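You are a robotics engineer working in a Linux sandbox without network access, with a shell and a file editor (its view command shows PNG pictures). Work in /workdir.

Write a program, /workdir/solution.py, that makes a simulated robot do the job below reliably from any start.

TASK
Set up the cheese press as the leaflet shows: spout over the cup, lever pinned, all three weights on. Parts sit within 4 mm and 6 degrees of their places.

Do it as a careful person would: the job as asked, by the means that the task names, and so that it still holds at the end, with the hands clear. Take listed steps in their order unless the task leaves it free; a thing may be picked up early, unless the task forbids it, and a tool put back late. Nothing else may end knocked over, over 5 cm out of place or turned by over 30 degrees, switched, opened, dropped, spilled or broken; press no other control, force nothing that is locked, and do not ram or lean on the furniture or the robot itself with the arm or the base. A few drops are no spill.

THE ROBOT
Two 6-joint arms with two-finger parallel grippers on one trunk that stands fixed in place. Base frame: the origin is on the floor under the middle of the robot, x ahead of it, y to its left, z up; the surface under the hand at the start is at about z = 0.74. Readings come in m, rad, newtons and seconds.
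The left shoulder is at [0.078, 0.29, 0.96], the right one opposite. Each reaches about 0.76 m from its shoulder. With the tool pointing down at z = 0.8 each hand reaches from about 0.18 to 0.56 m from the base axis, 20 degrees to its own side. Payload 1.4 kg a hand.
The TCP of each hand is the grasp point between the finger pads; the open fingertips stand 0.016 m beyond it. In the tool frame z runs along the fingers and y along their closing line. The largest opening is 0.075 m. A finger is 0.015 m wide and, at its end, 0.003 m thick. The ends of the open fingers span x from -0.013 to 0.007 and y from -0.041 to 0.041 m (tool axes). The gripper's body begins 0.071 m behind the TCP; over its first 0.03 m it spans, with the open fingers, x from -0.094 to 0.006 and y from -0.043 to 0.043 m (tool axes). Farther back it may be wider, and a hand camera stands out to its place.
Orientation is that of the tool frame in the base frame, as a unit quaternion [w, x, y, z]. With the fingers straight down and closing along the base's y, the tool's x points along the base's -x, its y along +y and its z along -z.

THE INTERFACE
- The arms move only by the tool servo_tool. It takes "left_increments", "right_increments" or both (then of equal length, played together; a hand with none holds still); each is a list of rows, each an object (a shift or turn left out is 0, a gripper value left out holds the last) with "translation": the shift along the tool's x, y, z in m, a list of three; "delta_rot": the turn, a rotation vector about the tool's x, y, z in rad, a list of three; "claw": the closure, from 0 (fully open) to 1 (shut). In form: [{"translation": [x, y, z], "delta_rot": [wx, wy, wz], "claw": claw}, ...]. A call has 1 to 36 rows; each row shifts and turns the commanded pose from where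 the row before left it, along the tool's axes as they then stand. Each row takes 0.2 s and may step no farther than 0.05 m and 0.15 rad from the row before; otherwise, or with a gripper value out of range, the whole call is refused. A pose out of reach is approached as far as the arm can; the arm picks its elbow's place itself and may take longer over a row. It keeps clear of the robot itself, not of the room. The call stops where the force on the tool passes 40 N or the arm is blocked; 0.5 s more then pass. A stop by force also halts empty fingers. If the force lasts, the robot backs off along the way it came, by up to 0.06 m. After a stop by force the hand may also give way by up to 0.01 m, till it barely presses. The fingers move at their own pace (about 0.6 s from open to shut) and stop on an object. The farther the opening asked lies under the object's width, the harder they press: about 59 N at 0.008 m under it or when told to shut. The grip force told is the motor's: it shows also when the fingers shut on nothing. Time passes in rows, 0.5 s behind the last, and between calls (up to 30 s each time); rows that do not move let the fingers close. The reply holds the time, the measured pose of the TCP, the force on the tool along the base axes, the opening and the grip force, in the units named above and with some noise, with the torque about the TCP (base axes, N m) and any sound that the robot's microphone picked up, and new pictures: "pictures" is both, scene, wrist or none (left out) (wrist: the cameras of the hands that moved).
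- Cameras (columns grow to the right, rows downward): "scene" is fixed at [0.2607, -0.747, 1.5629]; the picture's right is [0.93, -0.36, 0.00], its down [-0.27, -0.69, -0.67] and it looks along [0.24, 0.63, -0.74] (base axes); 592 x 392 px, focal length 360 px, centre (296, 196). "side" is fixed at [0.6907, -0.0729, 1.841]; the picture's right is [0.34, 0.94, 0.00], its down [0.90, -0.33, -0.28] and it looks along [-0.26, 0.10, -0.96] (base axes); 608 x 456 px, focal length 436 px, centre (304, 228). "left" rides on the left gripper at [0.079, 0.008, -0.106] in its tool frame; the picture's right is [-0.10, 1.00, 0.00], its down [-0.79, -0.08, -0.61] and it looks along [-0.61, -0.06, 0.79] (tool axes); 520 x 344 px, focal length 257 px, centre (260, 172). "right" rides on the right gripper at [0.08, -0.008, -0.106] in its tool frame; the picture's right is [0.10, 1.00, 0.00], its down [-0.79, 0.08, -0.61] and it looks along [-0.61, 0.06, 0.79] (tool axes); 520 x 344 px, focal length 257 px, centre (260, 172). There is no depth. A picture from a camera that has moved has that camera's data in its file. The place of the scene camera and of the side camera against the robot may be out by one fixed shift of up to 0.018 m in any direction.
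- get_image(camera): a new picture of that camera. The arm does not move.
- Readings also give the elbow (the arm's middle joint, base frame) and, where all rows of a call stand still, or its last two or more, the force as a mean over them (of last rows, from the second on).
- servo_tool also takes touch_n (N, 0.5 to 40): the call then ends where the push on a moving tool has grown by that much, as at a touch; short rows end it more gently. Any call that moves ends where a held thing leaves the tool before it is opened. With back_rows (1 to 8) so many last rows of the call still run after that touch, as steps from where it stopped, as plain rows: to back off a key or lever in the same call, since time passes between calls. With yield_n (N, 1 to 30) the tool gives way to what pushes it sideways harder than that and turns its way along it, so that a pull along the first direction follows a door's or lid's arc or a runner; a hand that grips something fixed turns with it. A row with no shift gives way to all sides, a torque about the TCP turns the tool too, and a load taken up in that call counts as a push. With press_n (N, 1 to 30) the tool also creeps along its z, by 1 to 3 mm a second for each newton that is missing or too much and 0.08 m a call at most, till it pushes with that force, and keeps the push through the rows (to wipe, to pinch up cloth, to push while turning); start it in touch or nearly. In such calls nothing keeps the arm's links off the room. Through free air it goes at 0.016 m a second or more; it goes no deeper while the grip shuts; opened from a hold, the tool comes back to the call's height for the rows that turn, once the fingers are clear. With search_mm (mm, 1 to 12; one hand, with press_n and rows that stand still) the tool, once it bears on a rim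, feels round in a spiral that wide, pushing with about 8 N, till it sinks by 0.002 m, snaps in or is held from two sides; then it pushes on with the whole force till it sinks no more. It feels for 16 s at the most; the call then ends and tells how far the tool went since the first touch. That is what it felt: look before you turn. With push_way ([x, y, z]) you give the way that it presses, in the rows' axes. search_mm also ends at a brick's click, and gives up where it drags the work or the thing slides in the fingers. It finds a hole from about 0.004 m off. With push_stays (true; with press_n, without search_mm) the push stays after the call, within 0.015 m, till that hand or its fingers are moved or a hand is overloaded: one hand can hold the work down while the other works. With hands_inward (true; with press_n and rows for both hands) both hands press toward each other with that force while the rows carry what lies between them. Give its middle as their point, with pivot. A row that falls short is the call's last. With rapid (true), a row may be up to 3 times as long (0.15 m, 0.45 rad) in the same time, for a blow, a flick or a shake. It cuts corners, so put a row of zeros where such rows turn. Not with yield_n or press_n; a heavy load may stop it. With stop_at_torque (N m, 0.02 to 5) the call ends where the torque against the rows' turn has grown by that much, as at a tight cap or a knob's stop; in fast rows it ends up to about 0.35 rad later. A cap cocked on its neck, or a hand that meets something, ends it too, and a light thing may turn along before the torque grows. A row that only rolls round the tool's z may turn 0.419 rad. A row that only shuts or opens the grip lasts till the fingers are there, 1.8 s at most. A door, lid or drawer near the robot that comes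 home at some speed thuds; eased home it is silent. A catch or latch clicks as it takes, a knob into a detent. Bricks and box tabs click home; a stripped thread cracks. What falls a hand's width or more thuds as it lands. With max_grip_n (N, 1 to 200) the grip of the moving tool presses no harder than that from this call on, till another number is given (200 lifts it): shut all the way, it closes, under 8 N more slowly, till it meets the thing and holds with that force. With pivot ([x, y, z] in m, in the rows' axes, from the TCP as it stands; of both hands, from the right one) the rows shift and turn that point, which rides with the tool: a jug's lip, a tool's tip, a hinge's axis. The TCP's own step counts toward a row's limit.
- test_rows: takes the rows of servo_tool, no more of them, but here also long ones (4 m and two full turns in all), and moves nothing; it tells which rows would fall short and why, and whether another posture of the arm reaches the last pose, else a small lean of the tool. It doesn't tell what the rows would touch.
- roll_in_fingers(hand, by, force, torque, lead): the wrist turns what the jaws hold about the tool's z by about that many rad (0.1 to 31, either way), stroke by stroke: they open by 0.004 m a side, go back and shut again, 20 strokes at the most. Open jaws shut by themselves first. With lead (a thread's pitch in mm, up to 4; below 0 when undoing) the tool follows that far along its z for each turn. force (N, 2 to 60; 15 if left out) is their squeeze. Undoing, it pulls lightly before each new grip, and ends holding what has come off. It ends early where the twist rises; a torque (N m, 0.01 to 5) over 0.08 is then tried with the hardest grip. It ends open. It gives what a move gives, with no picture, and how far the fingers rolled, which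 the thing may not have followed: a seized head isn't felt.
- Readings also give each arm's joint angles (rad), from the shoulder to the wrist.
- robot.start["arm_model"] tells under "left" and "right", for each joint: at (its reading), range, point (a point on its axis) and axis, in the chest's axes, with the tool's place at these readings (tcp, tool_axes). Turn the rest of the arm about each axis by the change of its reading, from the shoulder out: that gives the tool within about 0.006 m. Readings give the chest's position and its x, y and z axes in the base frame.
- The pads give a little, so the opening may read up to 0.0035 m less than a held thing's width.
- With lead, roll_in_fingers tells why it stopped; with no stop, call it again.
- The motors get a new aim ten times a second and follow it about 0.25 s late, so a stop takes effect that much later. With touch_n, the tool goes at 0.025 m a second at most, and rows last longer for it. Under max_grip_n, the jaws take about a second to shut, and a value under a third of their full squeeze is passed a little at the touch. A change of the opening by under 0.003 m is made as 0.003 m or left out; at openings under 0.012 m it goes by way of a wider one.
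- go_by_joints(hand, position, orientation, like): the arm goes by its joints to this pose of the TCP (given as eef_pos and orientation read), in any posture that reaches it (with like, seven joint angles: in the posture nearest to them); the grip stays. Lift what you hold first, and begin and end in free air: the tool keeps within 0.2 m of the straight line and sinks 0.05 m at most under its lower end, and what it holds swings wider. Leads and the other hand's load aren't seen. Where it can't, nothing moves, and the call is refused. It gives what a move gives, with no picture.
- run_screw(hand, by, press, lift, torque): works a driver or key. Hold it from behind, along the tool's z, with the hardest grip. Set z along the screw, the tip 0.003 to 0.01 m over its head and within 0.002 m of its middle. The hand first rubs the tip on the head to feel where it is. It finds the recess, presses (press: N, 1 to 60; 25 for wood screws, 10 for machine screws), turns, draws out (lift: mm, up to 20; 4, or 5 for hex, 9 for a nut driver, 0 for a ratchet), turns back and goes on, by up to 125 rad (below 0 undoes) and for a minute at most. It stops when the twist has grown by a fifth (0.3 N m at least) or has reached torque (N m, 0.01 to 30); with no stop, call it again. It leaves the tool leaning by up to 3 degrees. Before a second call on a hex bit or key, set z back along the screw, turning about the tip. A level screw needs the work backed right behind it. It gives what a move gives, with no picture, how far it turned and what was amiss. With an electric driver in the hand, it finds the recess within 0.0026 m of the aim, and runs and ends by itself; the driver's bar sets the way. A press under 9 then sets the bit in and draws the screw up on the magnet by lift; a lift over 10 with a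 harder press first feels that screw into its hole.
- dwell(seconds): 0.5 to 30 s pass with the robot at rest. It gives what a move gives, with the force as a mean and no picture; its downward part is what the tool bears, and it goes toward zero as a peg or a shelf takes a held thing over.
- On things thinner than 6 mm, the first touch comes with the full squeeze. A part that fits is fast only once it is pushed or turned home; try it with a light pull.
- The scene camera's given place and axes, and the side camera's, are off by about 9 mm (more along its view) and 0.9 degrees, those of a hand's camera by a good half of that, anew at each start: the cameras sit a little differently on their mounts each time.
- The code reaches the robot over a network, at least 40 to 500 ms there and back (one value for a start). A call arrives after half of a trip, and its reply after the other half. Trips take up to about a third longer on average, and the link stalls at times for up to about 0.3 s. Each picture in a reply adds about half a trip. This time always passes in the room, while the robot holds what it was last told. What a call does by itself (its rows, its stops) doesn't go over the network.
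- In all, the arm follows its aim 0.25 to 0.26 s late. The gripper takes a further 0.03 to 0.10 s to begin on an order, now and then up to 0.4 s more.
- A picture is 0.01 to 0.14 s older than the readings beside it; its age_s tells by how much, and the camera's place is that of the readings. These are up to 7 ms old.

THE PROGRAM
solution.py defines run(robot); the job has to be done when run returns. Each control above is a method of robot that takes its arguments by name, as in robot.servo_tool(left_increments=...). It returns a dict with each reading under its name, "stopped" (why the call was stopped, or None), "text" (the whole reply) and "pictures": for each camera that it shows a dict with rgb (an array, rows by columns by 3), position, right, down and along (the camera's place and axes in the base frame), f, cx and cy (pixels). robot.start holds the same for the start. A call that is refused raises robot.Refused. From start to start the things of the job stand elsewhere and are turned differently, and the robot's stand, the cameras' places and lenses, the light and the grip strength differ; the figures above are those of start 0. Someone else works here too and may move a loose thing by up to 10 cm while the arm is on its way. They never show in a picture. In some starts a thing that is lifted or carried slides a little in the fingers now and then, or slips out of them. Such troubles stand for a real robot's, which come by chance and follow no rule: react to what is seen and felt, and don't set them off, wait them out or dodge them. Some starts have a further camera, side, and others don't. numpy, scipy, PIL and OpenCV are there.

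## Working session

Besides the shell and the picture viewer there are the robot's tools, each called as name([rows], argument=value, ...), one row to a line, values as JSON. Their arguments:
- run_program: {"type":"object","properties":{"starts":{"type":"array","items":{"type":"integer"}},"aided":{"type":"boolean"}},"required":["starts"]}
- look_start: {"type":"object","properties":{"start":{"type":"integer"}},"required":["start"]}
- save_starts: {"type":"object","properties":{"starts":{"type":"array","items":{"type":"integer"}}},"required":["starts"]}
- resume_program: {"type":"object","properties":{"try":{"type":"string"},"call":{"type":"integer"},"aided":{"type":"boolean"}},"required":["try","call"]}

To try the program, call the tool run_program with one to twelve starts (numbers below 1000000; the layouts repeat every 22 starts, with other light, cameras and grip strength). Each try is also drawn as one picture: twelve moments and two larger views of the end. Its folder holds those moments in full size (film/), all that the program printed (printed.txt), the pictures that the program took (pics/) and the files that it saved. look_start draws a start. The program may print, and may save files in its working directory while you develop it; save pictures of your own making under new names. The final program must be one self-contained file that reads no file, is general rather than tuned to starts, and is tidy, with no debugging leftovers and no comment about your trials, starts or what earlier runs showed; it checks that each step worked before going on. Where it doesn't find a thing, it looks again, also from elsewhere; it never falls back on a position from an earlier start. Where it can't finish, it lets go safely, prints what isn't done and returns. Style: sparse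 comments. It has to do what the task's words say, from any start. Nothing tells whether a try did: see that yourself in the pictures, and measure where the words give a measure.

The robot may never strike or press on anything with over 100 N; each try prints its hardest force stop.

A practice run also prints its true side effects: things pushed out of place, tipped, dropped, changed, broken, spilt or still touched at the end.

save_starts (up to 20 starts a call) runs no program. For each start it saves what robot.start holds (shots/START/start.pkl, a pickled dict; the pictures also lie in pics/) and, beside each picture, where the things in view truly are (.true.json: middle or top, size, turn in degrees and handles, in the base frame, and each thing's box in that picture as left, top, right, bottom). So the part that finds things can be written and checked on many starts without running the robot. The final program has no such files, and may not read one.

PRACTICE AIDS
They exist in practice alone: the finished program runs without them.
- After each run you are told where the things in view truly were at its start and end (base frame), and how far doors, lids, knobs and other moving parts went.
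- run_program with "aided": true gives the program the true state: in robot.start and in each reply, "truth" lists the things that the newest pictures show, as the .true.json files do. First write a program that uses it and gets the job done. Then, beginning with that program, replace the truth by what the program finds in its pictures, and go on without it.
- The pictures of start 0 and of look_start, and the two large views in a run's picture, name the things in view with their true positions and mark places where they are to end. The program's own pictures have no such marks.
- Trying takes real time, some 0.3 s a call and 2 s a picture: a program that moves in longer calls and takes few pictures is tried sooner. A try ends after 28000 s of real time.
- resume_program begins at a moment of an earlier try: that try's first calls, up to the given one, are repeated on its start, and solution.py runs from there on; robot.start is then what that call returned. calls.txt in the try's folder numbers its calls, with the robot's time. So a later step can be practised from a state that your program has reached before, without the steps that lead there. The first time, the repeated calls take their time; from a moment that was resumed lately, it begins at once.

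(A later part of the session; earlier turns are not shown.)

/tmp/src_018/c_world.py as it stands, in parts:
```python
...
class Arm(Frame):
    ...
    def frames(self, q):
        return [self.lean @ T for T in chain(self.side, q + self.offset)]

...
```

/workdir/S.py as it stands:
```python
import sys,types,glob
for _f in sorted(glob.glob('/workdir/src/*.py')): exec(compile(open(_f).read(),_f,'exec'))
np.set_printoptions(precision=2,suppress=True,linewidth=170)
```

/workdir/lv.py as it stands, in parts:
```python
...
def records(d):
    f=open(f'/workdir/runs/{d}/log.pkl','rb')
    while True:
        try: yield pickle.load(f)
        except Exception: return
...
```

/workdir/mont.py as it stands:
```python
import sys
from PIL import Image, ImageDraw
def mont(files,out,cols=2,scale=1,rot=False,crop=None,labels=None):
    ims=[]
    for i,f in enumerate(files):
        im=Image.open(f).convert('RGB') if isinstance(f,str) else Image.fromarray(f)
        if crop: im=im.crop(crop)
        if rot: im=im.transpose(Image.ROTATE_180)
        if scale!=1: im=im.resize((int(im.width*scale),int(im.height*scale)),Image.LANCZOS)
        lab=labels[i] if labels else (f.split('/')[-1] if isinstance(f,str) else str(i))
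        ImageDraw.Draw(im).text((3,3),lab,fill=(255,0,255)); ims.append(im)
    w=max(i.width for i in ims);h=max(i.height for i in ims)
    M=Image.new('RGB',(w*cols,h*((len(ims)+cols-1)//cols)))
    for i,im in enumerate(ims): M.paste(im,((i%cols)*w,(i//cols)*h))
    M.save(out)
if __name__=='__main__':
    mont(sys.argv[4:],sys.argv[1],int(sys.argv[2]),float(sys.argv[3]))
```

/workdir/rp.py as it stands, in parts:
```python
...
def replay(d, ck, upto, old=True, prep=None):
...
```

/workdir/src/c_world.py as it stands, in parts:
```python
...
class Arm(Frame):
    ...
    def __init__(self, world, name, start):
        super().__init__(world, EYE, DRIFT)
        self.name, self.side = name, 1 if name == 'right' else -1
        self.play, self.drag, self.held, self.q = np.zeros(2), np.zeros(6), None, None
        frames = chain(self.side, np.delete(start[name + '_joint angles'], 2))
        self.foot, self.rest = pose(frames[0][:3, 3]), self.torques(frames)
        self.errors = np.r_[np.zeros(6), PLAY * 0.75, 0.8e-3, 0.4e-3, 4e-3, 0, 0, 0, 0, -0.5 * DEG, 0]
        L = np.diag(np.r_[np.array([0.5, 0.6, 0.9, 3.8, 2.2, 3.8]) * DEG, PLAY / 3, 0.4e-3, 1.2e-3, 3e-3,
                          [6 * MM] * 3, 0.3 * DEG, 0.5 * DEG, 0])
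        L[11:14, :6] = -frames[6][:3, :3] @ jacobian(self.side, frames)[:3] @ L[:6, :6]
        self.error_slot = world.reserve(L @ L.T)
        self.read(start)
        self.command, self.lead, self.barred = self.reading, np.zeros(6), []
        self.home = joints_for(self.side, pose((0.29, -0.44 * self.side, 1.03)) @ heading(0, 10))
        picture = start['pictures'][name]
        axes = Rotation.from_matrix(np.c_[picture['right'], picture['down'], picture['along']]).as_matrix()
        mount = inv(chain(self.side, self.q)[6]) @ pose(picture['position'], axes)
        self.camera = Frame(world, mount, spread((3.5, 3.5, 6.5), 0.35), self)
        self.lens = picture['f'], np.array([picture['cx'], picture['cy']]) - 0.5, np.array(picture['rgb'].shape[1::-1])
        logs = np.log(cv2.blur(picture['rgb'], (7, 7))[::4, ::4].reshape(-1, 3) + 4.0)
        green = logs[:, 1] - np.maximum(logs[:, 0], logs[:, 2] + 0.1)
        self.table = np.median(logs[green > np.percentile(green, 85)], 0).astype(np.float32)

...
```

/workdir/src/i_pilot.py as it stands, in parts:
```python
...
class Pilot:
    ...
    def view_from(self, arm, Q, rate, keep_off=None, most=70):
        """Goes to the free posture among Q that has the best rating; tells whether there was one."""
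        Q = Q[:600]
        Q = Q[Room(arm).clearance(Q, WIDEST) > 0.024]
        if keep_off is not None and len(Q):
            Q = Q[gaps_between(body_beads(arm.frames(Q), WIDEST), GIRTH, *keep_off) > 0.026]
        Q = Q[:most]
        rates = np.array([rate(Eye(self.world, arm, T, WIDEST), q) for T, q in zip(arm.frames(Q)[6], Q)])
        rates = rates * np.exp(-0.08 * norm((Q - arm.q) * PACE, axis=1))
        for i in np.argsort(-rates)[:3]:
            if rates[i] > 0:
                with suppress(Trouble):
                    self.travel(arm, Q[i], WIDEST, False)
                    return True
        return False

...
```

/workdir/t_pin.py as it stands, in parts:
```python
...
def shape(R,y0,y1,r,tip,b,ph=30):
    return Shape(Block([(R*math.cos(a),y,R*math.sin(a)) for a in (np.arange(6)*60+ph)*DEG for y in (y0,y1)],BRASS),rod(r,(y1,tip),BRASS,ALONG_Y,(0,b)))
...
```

View /workdir/runs/018_start148/film.png

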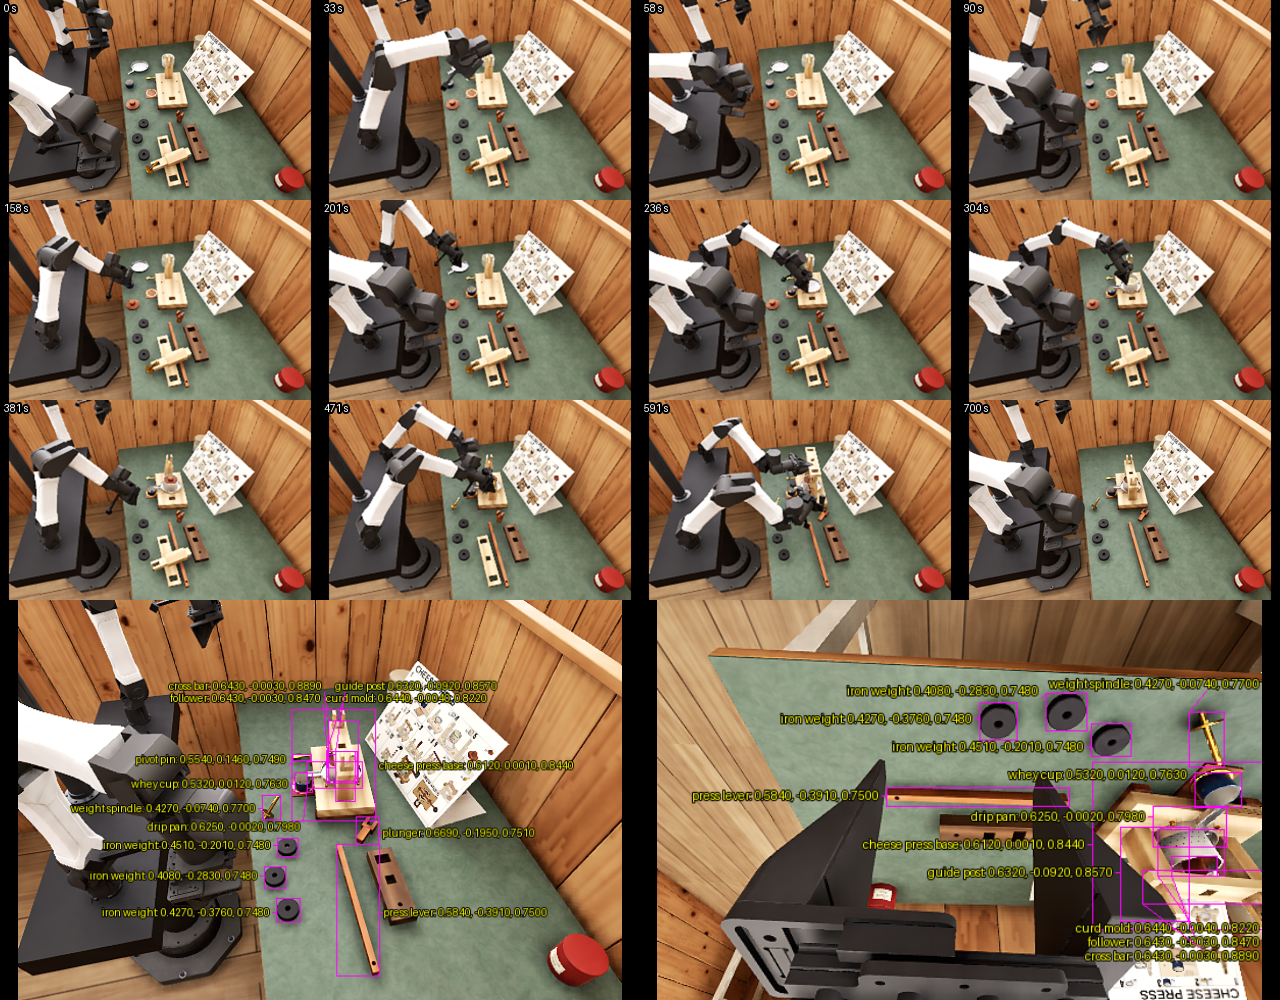

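```bash
cd /workdir && python lv.py 018_start148 236,239,242,297 s=1.3 && cp v/lv.png v/a.png && python lv.py 018_start141 101,103,116,122 s=1.3 && python - <<'E'
from lv import *
for r in records('018_start148'):
    if r[1] not in('look','start') and 226<=r[0]<=256:
        t=[(x['name'][:9],np.round(x['centre'],3).tolist(),x['tilt']) for x in r[3].get('truth') or [] if x['name'] in('plunger','cross bar')]
        if r[1]=='get_image': print(r[0],t)
E
```

```text
228 [('cross bar', [0.532, -0.42, 0.749], 0), ('plunger', [0.64, -0.224, 0.78], 0)]
230 [('cross bar', [0.532, -0.42, 0.749], 0), ('plunger', [0.64, -0.224, 0.78], 0)]
236 [('cross bar', [0.533, -0.42, 0.791], 0), ('plunger', [0.64, -0.224, 0.78], 0)]
239 [('cross bar', [0.54, -0.272, 0.749], 0), ('plunger', [0.669, -0.195, 0.751], 89)]
242 [('cross bar', [0.54, -0.272, 0.749], 0), ('plunger', [0.669, -0.195, 0.751], 89)]
244 [('cross bar', [0.54, -0.272, 0.749], 0), ('plunger', [0.669, -0.195, 0.751], 89)]
249 [('cross bar', [0.542, -0.274, 0.792], 0), ('plunger', [0.669, -0.195, 0.751], 89)]
252 [('cross bar', [0.532, 0.083, 0.924], 89), ('plunger', [0.669, -0.195, 0.751], 89)]
254 [('cross bar', [0.532, 0.083, 0.924], 89), ('plunger', [0.669, -0.195, 0.751], 89)]
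256 [('cross bar', [0.532, 0.083, 0.924], 89), ('plunger', [0.669, -0.195, 0.751], 89)]
```

```bash
cd /workdir && cat > t_x.py <<'E'
import rp, numpy as np
np.set_printoptions(precision=3,suppress=True,linewidth=200)
paths=[]
def prep(g):
    servo=g['Pilot'].servo
    def s(j,p,*a,**k):
        if g['_tap'].n==236:
            arm=j.world.right; T=p[arm]; Q=g['joints_for'](1,T); fr=arm.frames(Q); pl=j.world.things['plunger']
            B=fr[6]@arm.held.local; P=g['apply'](B,arm.held.shape.probes)
            for i in range(len(Q)):
                print(i+1,fr[6][i,:3,3],'bar',g['apply'](B[i],arm.held.shape.middle),'low %.3f'%P[i,:,2].min(),'gap bar %.3f'%g['gaps_to'](pl.shape,pl.pose,P[i],0,1),'hand %.3f'%g['gaps_to'](pl.shape,pl.pose,g['body_beads']([f[i] for f in fr],arm.width),g['RADII'],1))
        return servo(j,p,*a,**k)
    g['Pilot'].servo=s
g,j=rp.replay('018_start148',225,237,True,prep)
r=[r for r in rp.records('018_start148') if r[0]==237][0][3]
print(r['text'][:900])
E
python t_x.py
```

```text
1 [ 0.5 -0.4  0.8] bar [ 0.5 -0.4  0.8] low 0.792 gap bar 0.095 hand 0.086
2 [ 0.5 -0.4  0.8] bar [ 0.5 -0.4  0.8] low 0.794 gap bar 0.089 hand 0.089
3 [ 0.5 -0.4  0.8] bar [ 0.5 -0.4  0.8] low 0.794 gap bar 0.081 hand 0.085
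4 [ 0.5 -0.4  0.8] bar [ 0.5 -0.4  0.8] low 0.795 gap bar 0.073 hand 0.084
5 [ 0.5 -0.4  0.8] bar [ 0.5 -0.4  0.8] low 0.795 gap bar 0.065 hand 0.092
6 [ 0.5 -0.4  0.8] bar [ 0.5 -0.4  0.8] low 0.794 gap bar 0.058 hand 0.095
7 [ 0.5 -0.4  0.8] bar [ 0.5 -0.4  0.8] low 0.793 gap bar 0.050 hand 0.095
8 [ 0.5 -0.4  0.8] bar [ 0.5 -0.4  0.8] low 0.791 gap bar 0.053 hand 0.097
9 [ 0.6 -0.3  0.9] bar [ 0.5 -0.4  0.8] low 0.789 gap bar 0.056 hand 0.100
10 [ 0.6 -0.3  0.9] bar [ 0.5 -0.4  0.8] low 0.787 gap bar 0.061 hand 0.099
11 [ 0.6 -0.3  0.9] bar [ 0.5 -0.3  0.8] low 0.785 gap bar 0.066 hand 0.099
12 [ 0.6 -0.3  0.9] bar [ 0.5 -0.3  0.9] low 0.782 gap bar 0.067 hand 0.095
13 [ 0.6 -0.3  0.9] bar [ 0.5 -0.3  0.9] low 0.779 gap bar 0.071 hand 0.084
14 [ 0.6 -0.3  0.9] bar [ 0.6 -0.3  0.9] low 0.776 gap bar 0.073 hand 0.073
15 [ 0.6 -0.3  0.9] bar [ 0.6 -0.3  0.9] low 0.775 gap bar 0.070 hand 0.071
16 [ 0.6 -0.3  0.9] bar [ 0.6 -0.3  0.9] low 0.775 gap bar 0.067 hand 0.079
17 [ 0.6 -0.2  0.9] bar [ 0.6 -0.2  0.9] low 0.777 gap bar 0.065 hand 0.080
18 [ 0.6 -0.2  0.9] bar [ 0.6 -0.2  0.9] low 0.780 gap bar 0.062 hand 0.091
19 [ 0.6 -0.2  0.9] bar [ 0.6 -0.2  0.9] low 0.784 gap bar 0.062 hand 0.090
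20 [ 0.6 -0.2  0.9] bar [ 0.5 -0.2  0.9] low 0.791 gap bar 0.060 hand 0.095
21 [ 0.6 -0.2  0.9] bar [ 0.5 -0.2  0.9] low 0.792 gap bar 0.066 hand 0.107
22 [ 0.6 -0.2  0.9] bar [ 0.6 -0.1  0.9] low 0.792 gap bar 0.081 hand 0.116
23 [ 0.6 -0.1  0.9] bar [ 0.6 -0.1  0.9] low 0.797 gap bar 0.099 hand 0.129
24 [ 0.6 -0.1  0.9] bar [ 0.6 -0.1  0.9] low 0.804 gap bar 0.114 hand 0.135
25 [ 0.6 -0.1  1. ] bar [ 0.5 -0.1  0.9] low 0.812 gap bar 0.130 hand 0.141
26 [ 0.5 -0.1  1. ] bar [ 0.5 -0.1  0.9] low 0.821 gap bar 0.146 hand 0.148
27 [ 0.5 -0.   1. ] bar [ 0.5 -0.   0.9] low 0.827 gap bar 0.159 hand 0.155
28 [ 0.5 -0.   1. ] bar [ 0.5 -0.   0.9] low 0.821 gap bar 0.170 hand 0.162
29 [ 0.5 -0.   1. ] bar [0.5 0.  0.9] low 0.816 gap bar 0.179 hand 0.169
30 [ 0.5 -0.   0.9] bar [0.5 0.  0.9] low 0.811 gap bar 0.186 hand 0.176
31 [0.5 0.  0.9] bar [0.5 0.  0.9] low 0.807 gap bar 0.192 hand 0.183
32 [0.5 0.  0.9] bar [0.5 0.  0.9] low 0.805 gap bar 0.197 hand 0.185
replay ends before 238 servo_tool
clock: 513.3
left_eef_pos: [0.2884, 0.4399, 1.0303]
left_orientation: [0.085, -0.002, 0.996, 0.001]
left_contact_force: [-0.7, -0.4, -0.5]
left_ft_torque: [0.02, 0.01, 0.0]
left_width: 0.075
left_finger_force: 0.0
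left_joint angles: [-0.52, 0.012, 0.0, 1.597, 1.386, 1.489, -0.511]
left_elbow: [0.08, 0.3109, 1.224]
right_eef_pos: [0.5564, -0.267, 0.8865]
right_orientation: [0.386, -0.354, 0.851, -0.041]
right_contact_force: [0.2, -0.5, 0.3]
right_ft_torque: [-0.02, 0.02, 0.01]
right_width: 0.0
right_finger_force: 26.5
right_joint angles: [0.066, 0.421, 0.0, 1.878, 0.058, 1.414, -0.656]
right_elbow: [0.188, -0.2907, 1.2011]
right joints allow a turn about the tool's z of: [2.793, -1.396]
chest position: [-0.0, -0.0, 0.96]
chest axes: [[1.0, 0.0, 0.0], [0.0, 1.0, 0.0], [0.0, 0.0, 1.0]]
stopped in row 16 (right hand): the held thing left the tool; the commanded pose is now the measured one
```

View /workdir/v/a.png

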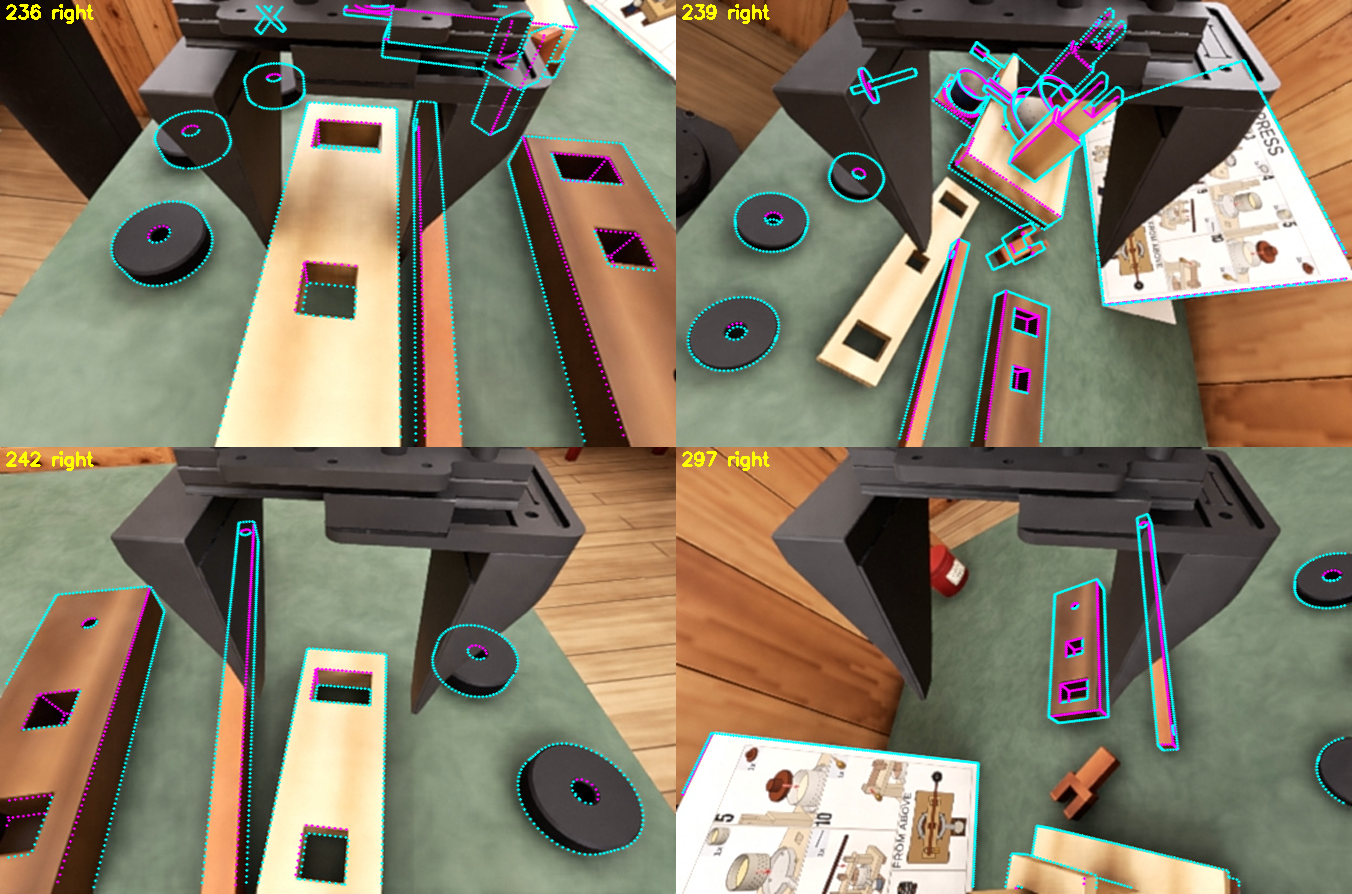

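View /workdir/v/lv.png

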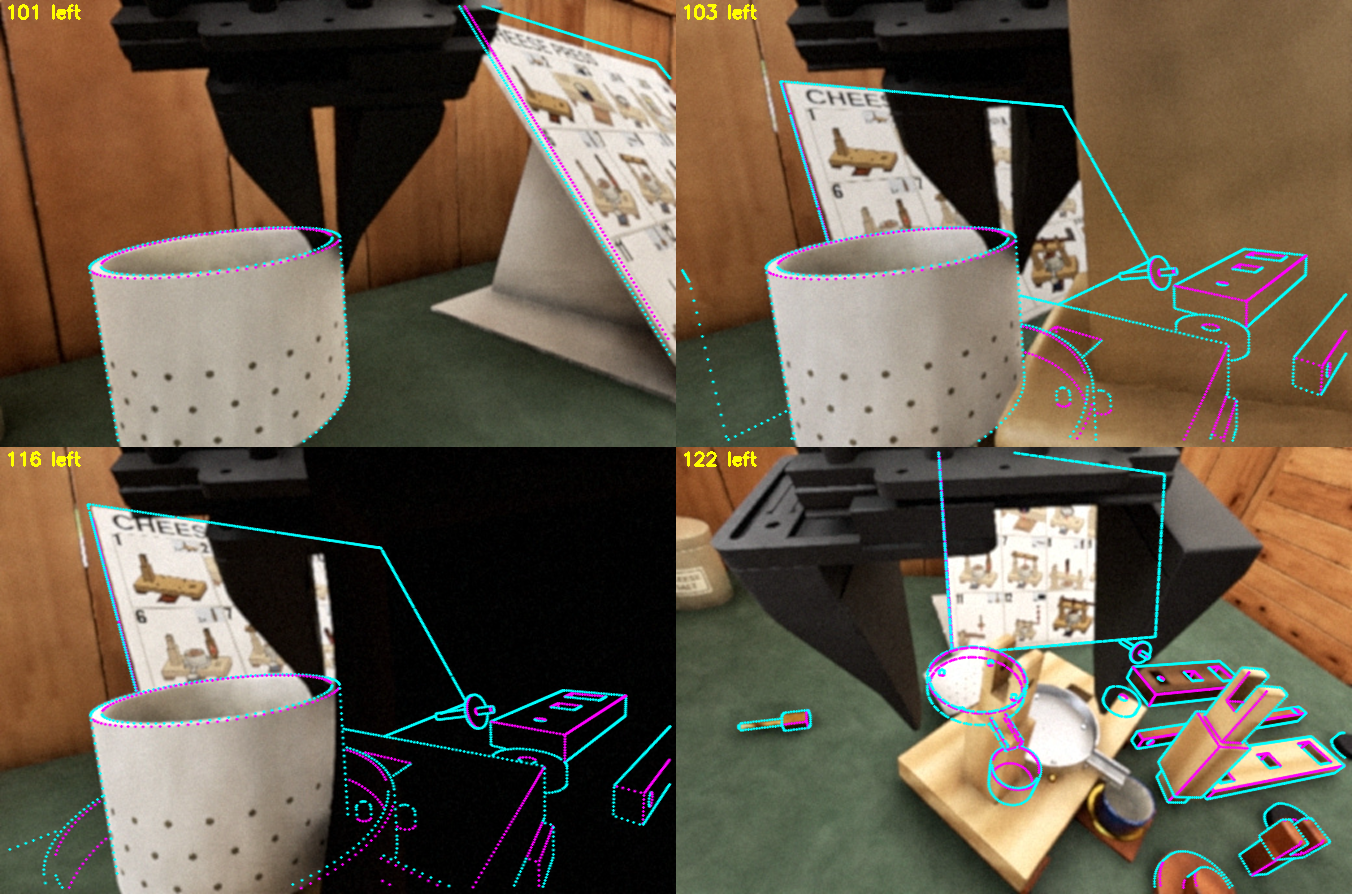

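```bash
cd /workdir && cat t_drop.py; grep -h "misfit" runs/018_start141/log.txt | awk '{print $4,$5,$7,$8}' | uniq | tail -20 | tr '\n' ';'; python - <<'E'
from lv import *
for r in records('018_start141'):
    if r[1] not in('look','start') and 97<=r[0]<=106:
        print(r[0],r[1],[(x['name'][:9],np.round(x['centre'],3).tolist(),x['yaw']) for x in r[3].get('truth') or [] if x['name'] in('cheese press base','whey cup','drip pan')], r[3].get('left_contact_force'))
E
```

```text
"""t_drop.py seed n kinds..: mounts parts from random resting poses in the mock"""
from t_mock import *
seed,n=int(sys.argv[1]),int(sys.argv[2]); rnd=np.random.default_rng(seed)
for name in sys.argv[3:]:
  for i in range(n):
    L=int(rnd.choice([l for l in range(22) if l not in (13,16,18)])); j=mock(L); w=j.world
    for st in STEPS:
        t=w.things[st.name]
        if st.name==name: break
        t.reset(st.at,spread(.1,.1),w.things[st.support]); t.fitted=True
    rests=resting_poses(t.shape); k=rnd.integers(len(rests))
    if os.environ.get('FALLEN'): k=rnd.choice(np.flatnonzero(rests[:,2,2]<.9))
    while True:
        T=pose((rnd.uniform(.26,.68),rnd.uniform(-.5,.5),TABLE))@rot(2,rnd.uniform(0,7))@rests[k]; P=apply(T,t.shape.probes)
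        if clearances(t,P)>.004 and P[:,0].min()>.21 and apply(inv(w.base.pose),T[:3,3])[1]<.06: break
    t.reset(T,spread(.5,.1)); t0=time.process_time(); M_V=True
    import t_mock; t_mock.V=1
    try: ok=j.mount(st)
    except Exception: ok=False; j.out.append(traceback.format_exc()[-600:])
    o=[x for i,x in enumerate(j.out) if x not in j.out[:i]]
    print('ok  ' if ok else 'FAIL',name,'L%d'%L,'at %.2f %.2f up %s'%(*apply(T,t.shape.middle)[:2],T[2,:3].round(1)),'yaw %.0f'%(math.atan2(T[1,2],T[0,2])/DEG),'cpu %.0f'%(time.process_time()-t0),' | '.join(o)[:170],flush=True)
cup 2.7 0.9 0.0;pan 1.5 0.2 0.6;mold 6.8 1.1 0.0;mold 1.6 0.4 0.0;follower 3.2 0.6 0.0;post 1.0 0.3 0.3;bar 0.8 0.2 0.2;plunger 0.2 0.6 0.6;lever 3.9 1.8 3.3;97 servo_tool [('cheese pr', [0.483, 0.096, 0.844], -79.0), ('whey cup', [0.402, 0.08, 0.763], 87.0), ('drip pan', [0.495, 0.097, 0.798], -78.0)] [-0.1, -0.6, -0.1]
98 servo_tool [('cheese pr', [0.483, 0.096, 0.844], -79.0), ('whey cup', [0.402, 0.08, 0.763], 87.0), ('drip pan', [0.495, 0.097, 0.798], -78.0)] [-1.9, -0.2, 0.6]
99 servo_tool [('cheese pr', [0.483, 0.096, 0.844], -79.0), ('whey cup', [0.402, 0.08, 0.763], 87.0), ('drip pan', [0.495, 0.097, 0.798], -78.0)] [0.7, -1.0, 0.4]
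100 servo_tool [('cheese pr', [0.483, 0.096, 0.844], -79.0), ('whey cup', [0.402, 0.08, 0.763], 87.0), ('drip pan', [0.495, 0.097, 0.798], -78.0)] [5.0, 0.2, -2.2]
101 get_image [('cheese pr', [0.483, 0.096, 0.844], -79.0), ('whey cup', [0.402, 0.08, 0.763], 87.0), ('drip pan', [0.495, 0.097, 0.798], -78.0)] None
102 servo_tool [('cheese pr', [0.418, 0.028, 0.844], -56.0), ('whey cup', [0.348, -0.018, 0.763], 109.0), ('drip pan', [0.428, 0.033, 0.798], -56.0)] [4.3, 1.1, -3.3]
103 get_image [('cheese pr', [0.418, 0.028, 0.844], -56.0), ('whey cup', [0.348, -0.018, 0.763], 109.0), ('drip pan', [0.428, 0.033, 0.798], -56.0)] None
104 servo_tool [('cheese pr', [0.417, 0.027, 0.844], -56.0), ('whey cup', [0.348, -0.019, 0.763], 110.0), ('drip pan', [0.428, 0.033, 0.798], -55.0)] [1.9, 4.2, 1.1]
105 servo_tool [('cheese pr', [0.416, 0.025, 0.844], -55.0), ('whey cup', [0.347, -0.022, 0.763], 110.0), ('drip pan', [0.427, 0.031, 0.798], -55.0)] [5.7, 3.7, -0.2]
106 get_image [('cheese pr', [0.416, 0.025, 0.844], -55.0), ('whey cup', [0.347, -0.022, 0.763], 110.0), ('drip pan', [0.427, 0.031, 0.798], -55.0)] None
```

```bash
cd /workdir; ls; wc -l src/*.py
```

```text
S.py
build.py
dev
dv.py
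ed.py
ev
ev.sh
ev_pic.py
ev_rec.py
ev_run.py
ev_show.py
ev_slip.py
ex
lf.sh
lg.sh
lv.py
mont.py
pics
pl.py
rl.py
rp.py
runs
shots
solution.py
src
start0
t_all.py
t_cam.py
t_crop.py
t_dbg.py
t_drop.py
t_err.py
t_err2.py
t_find.py
t_fing.py
t_fric.py
t_lab.py
t_low.py
t_mock.py
t_pin.py
t_plan.py
t_rough.py
t_smoke.py
t_stiff.py
t_stiff2.py
t_survey.py
t_sv2.py
t_track.py
t_x.py
tl.py
v
   173 src/a_geometry.py
   249 src/b_shapes.py
   247 src/c_world.py
    41 src/d_body.py
   322 src/e_vision.py
   260 src/f_search.py
   174 src/g_room.py
   225 src/h_plan.py
   267 src/i_pilot.py
   531 src/j_job.py
  2489 total
```

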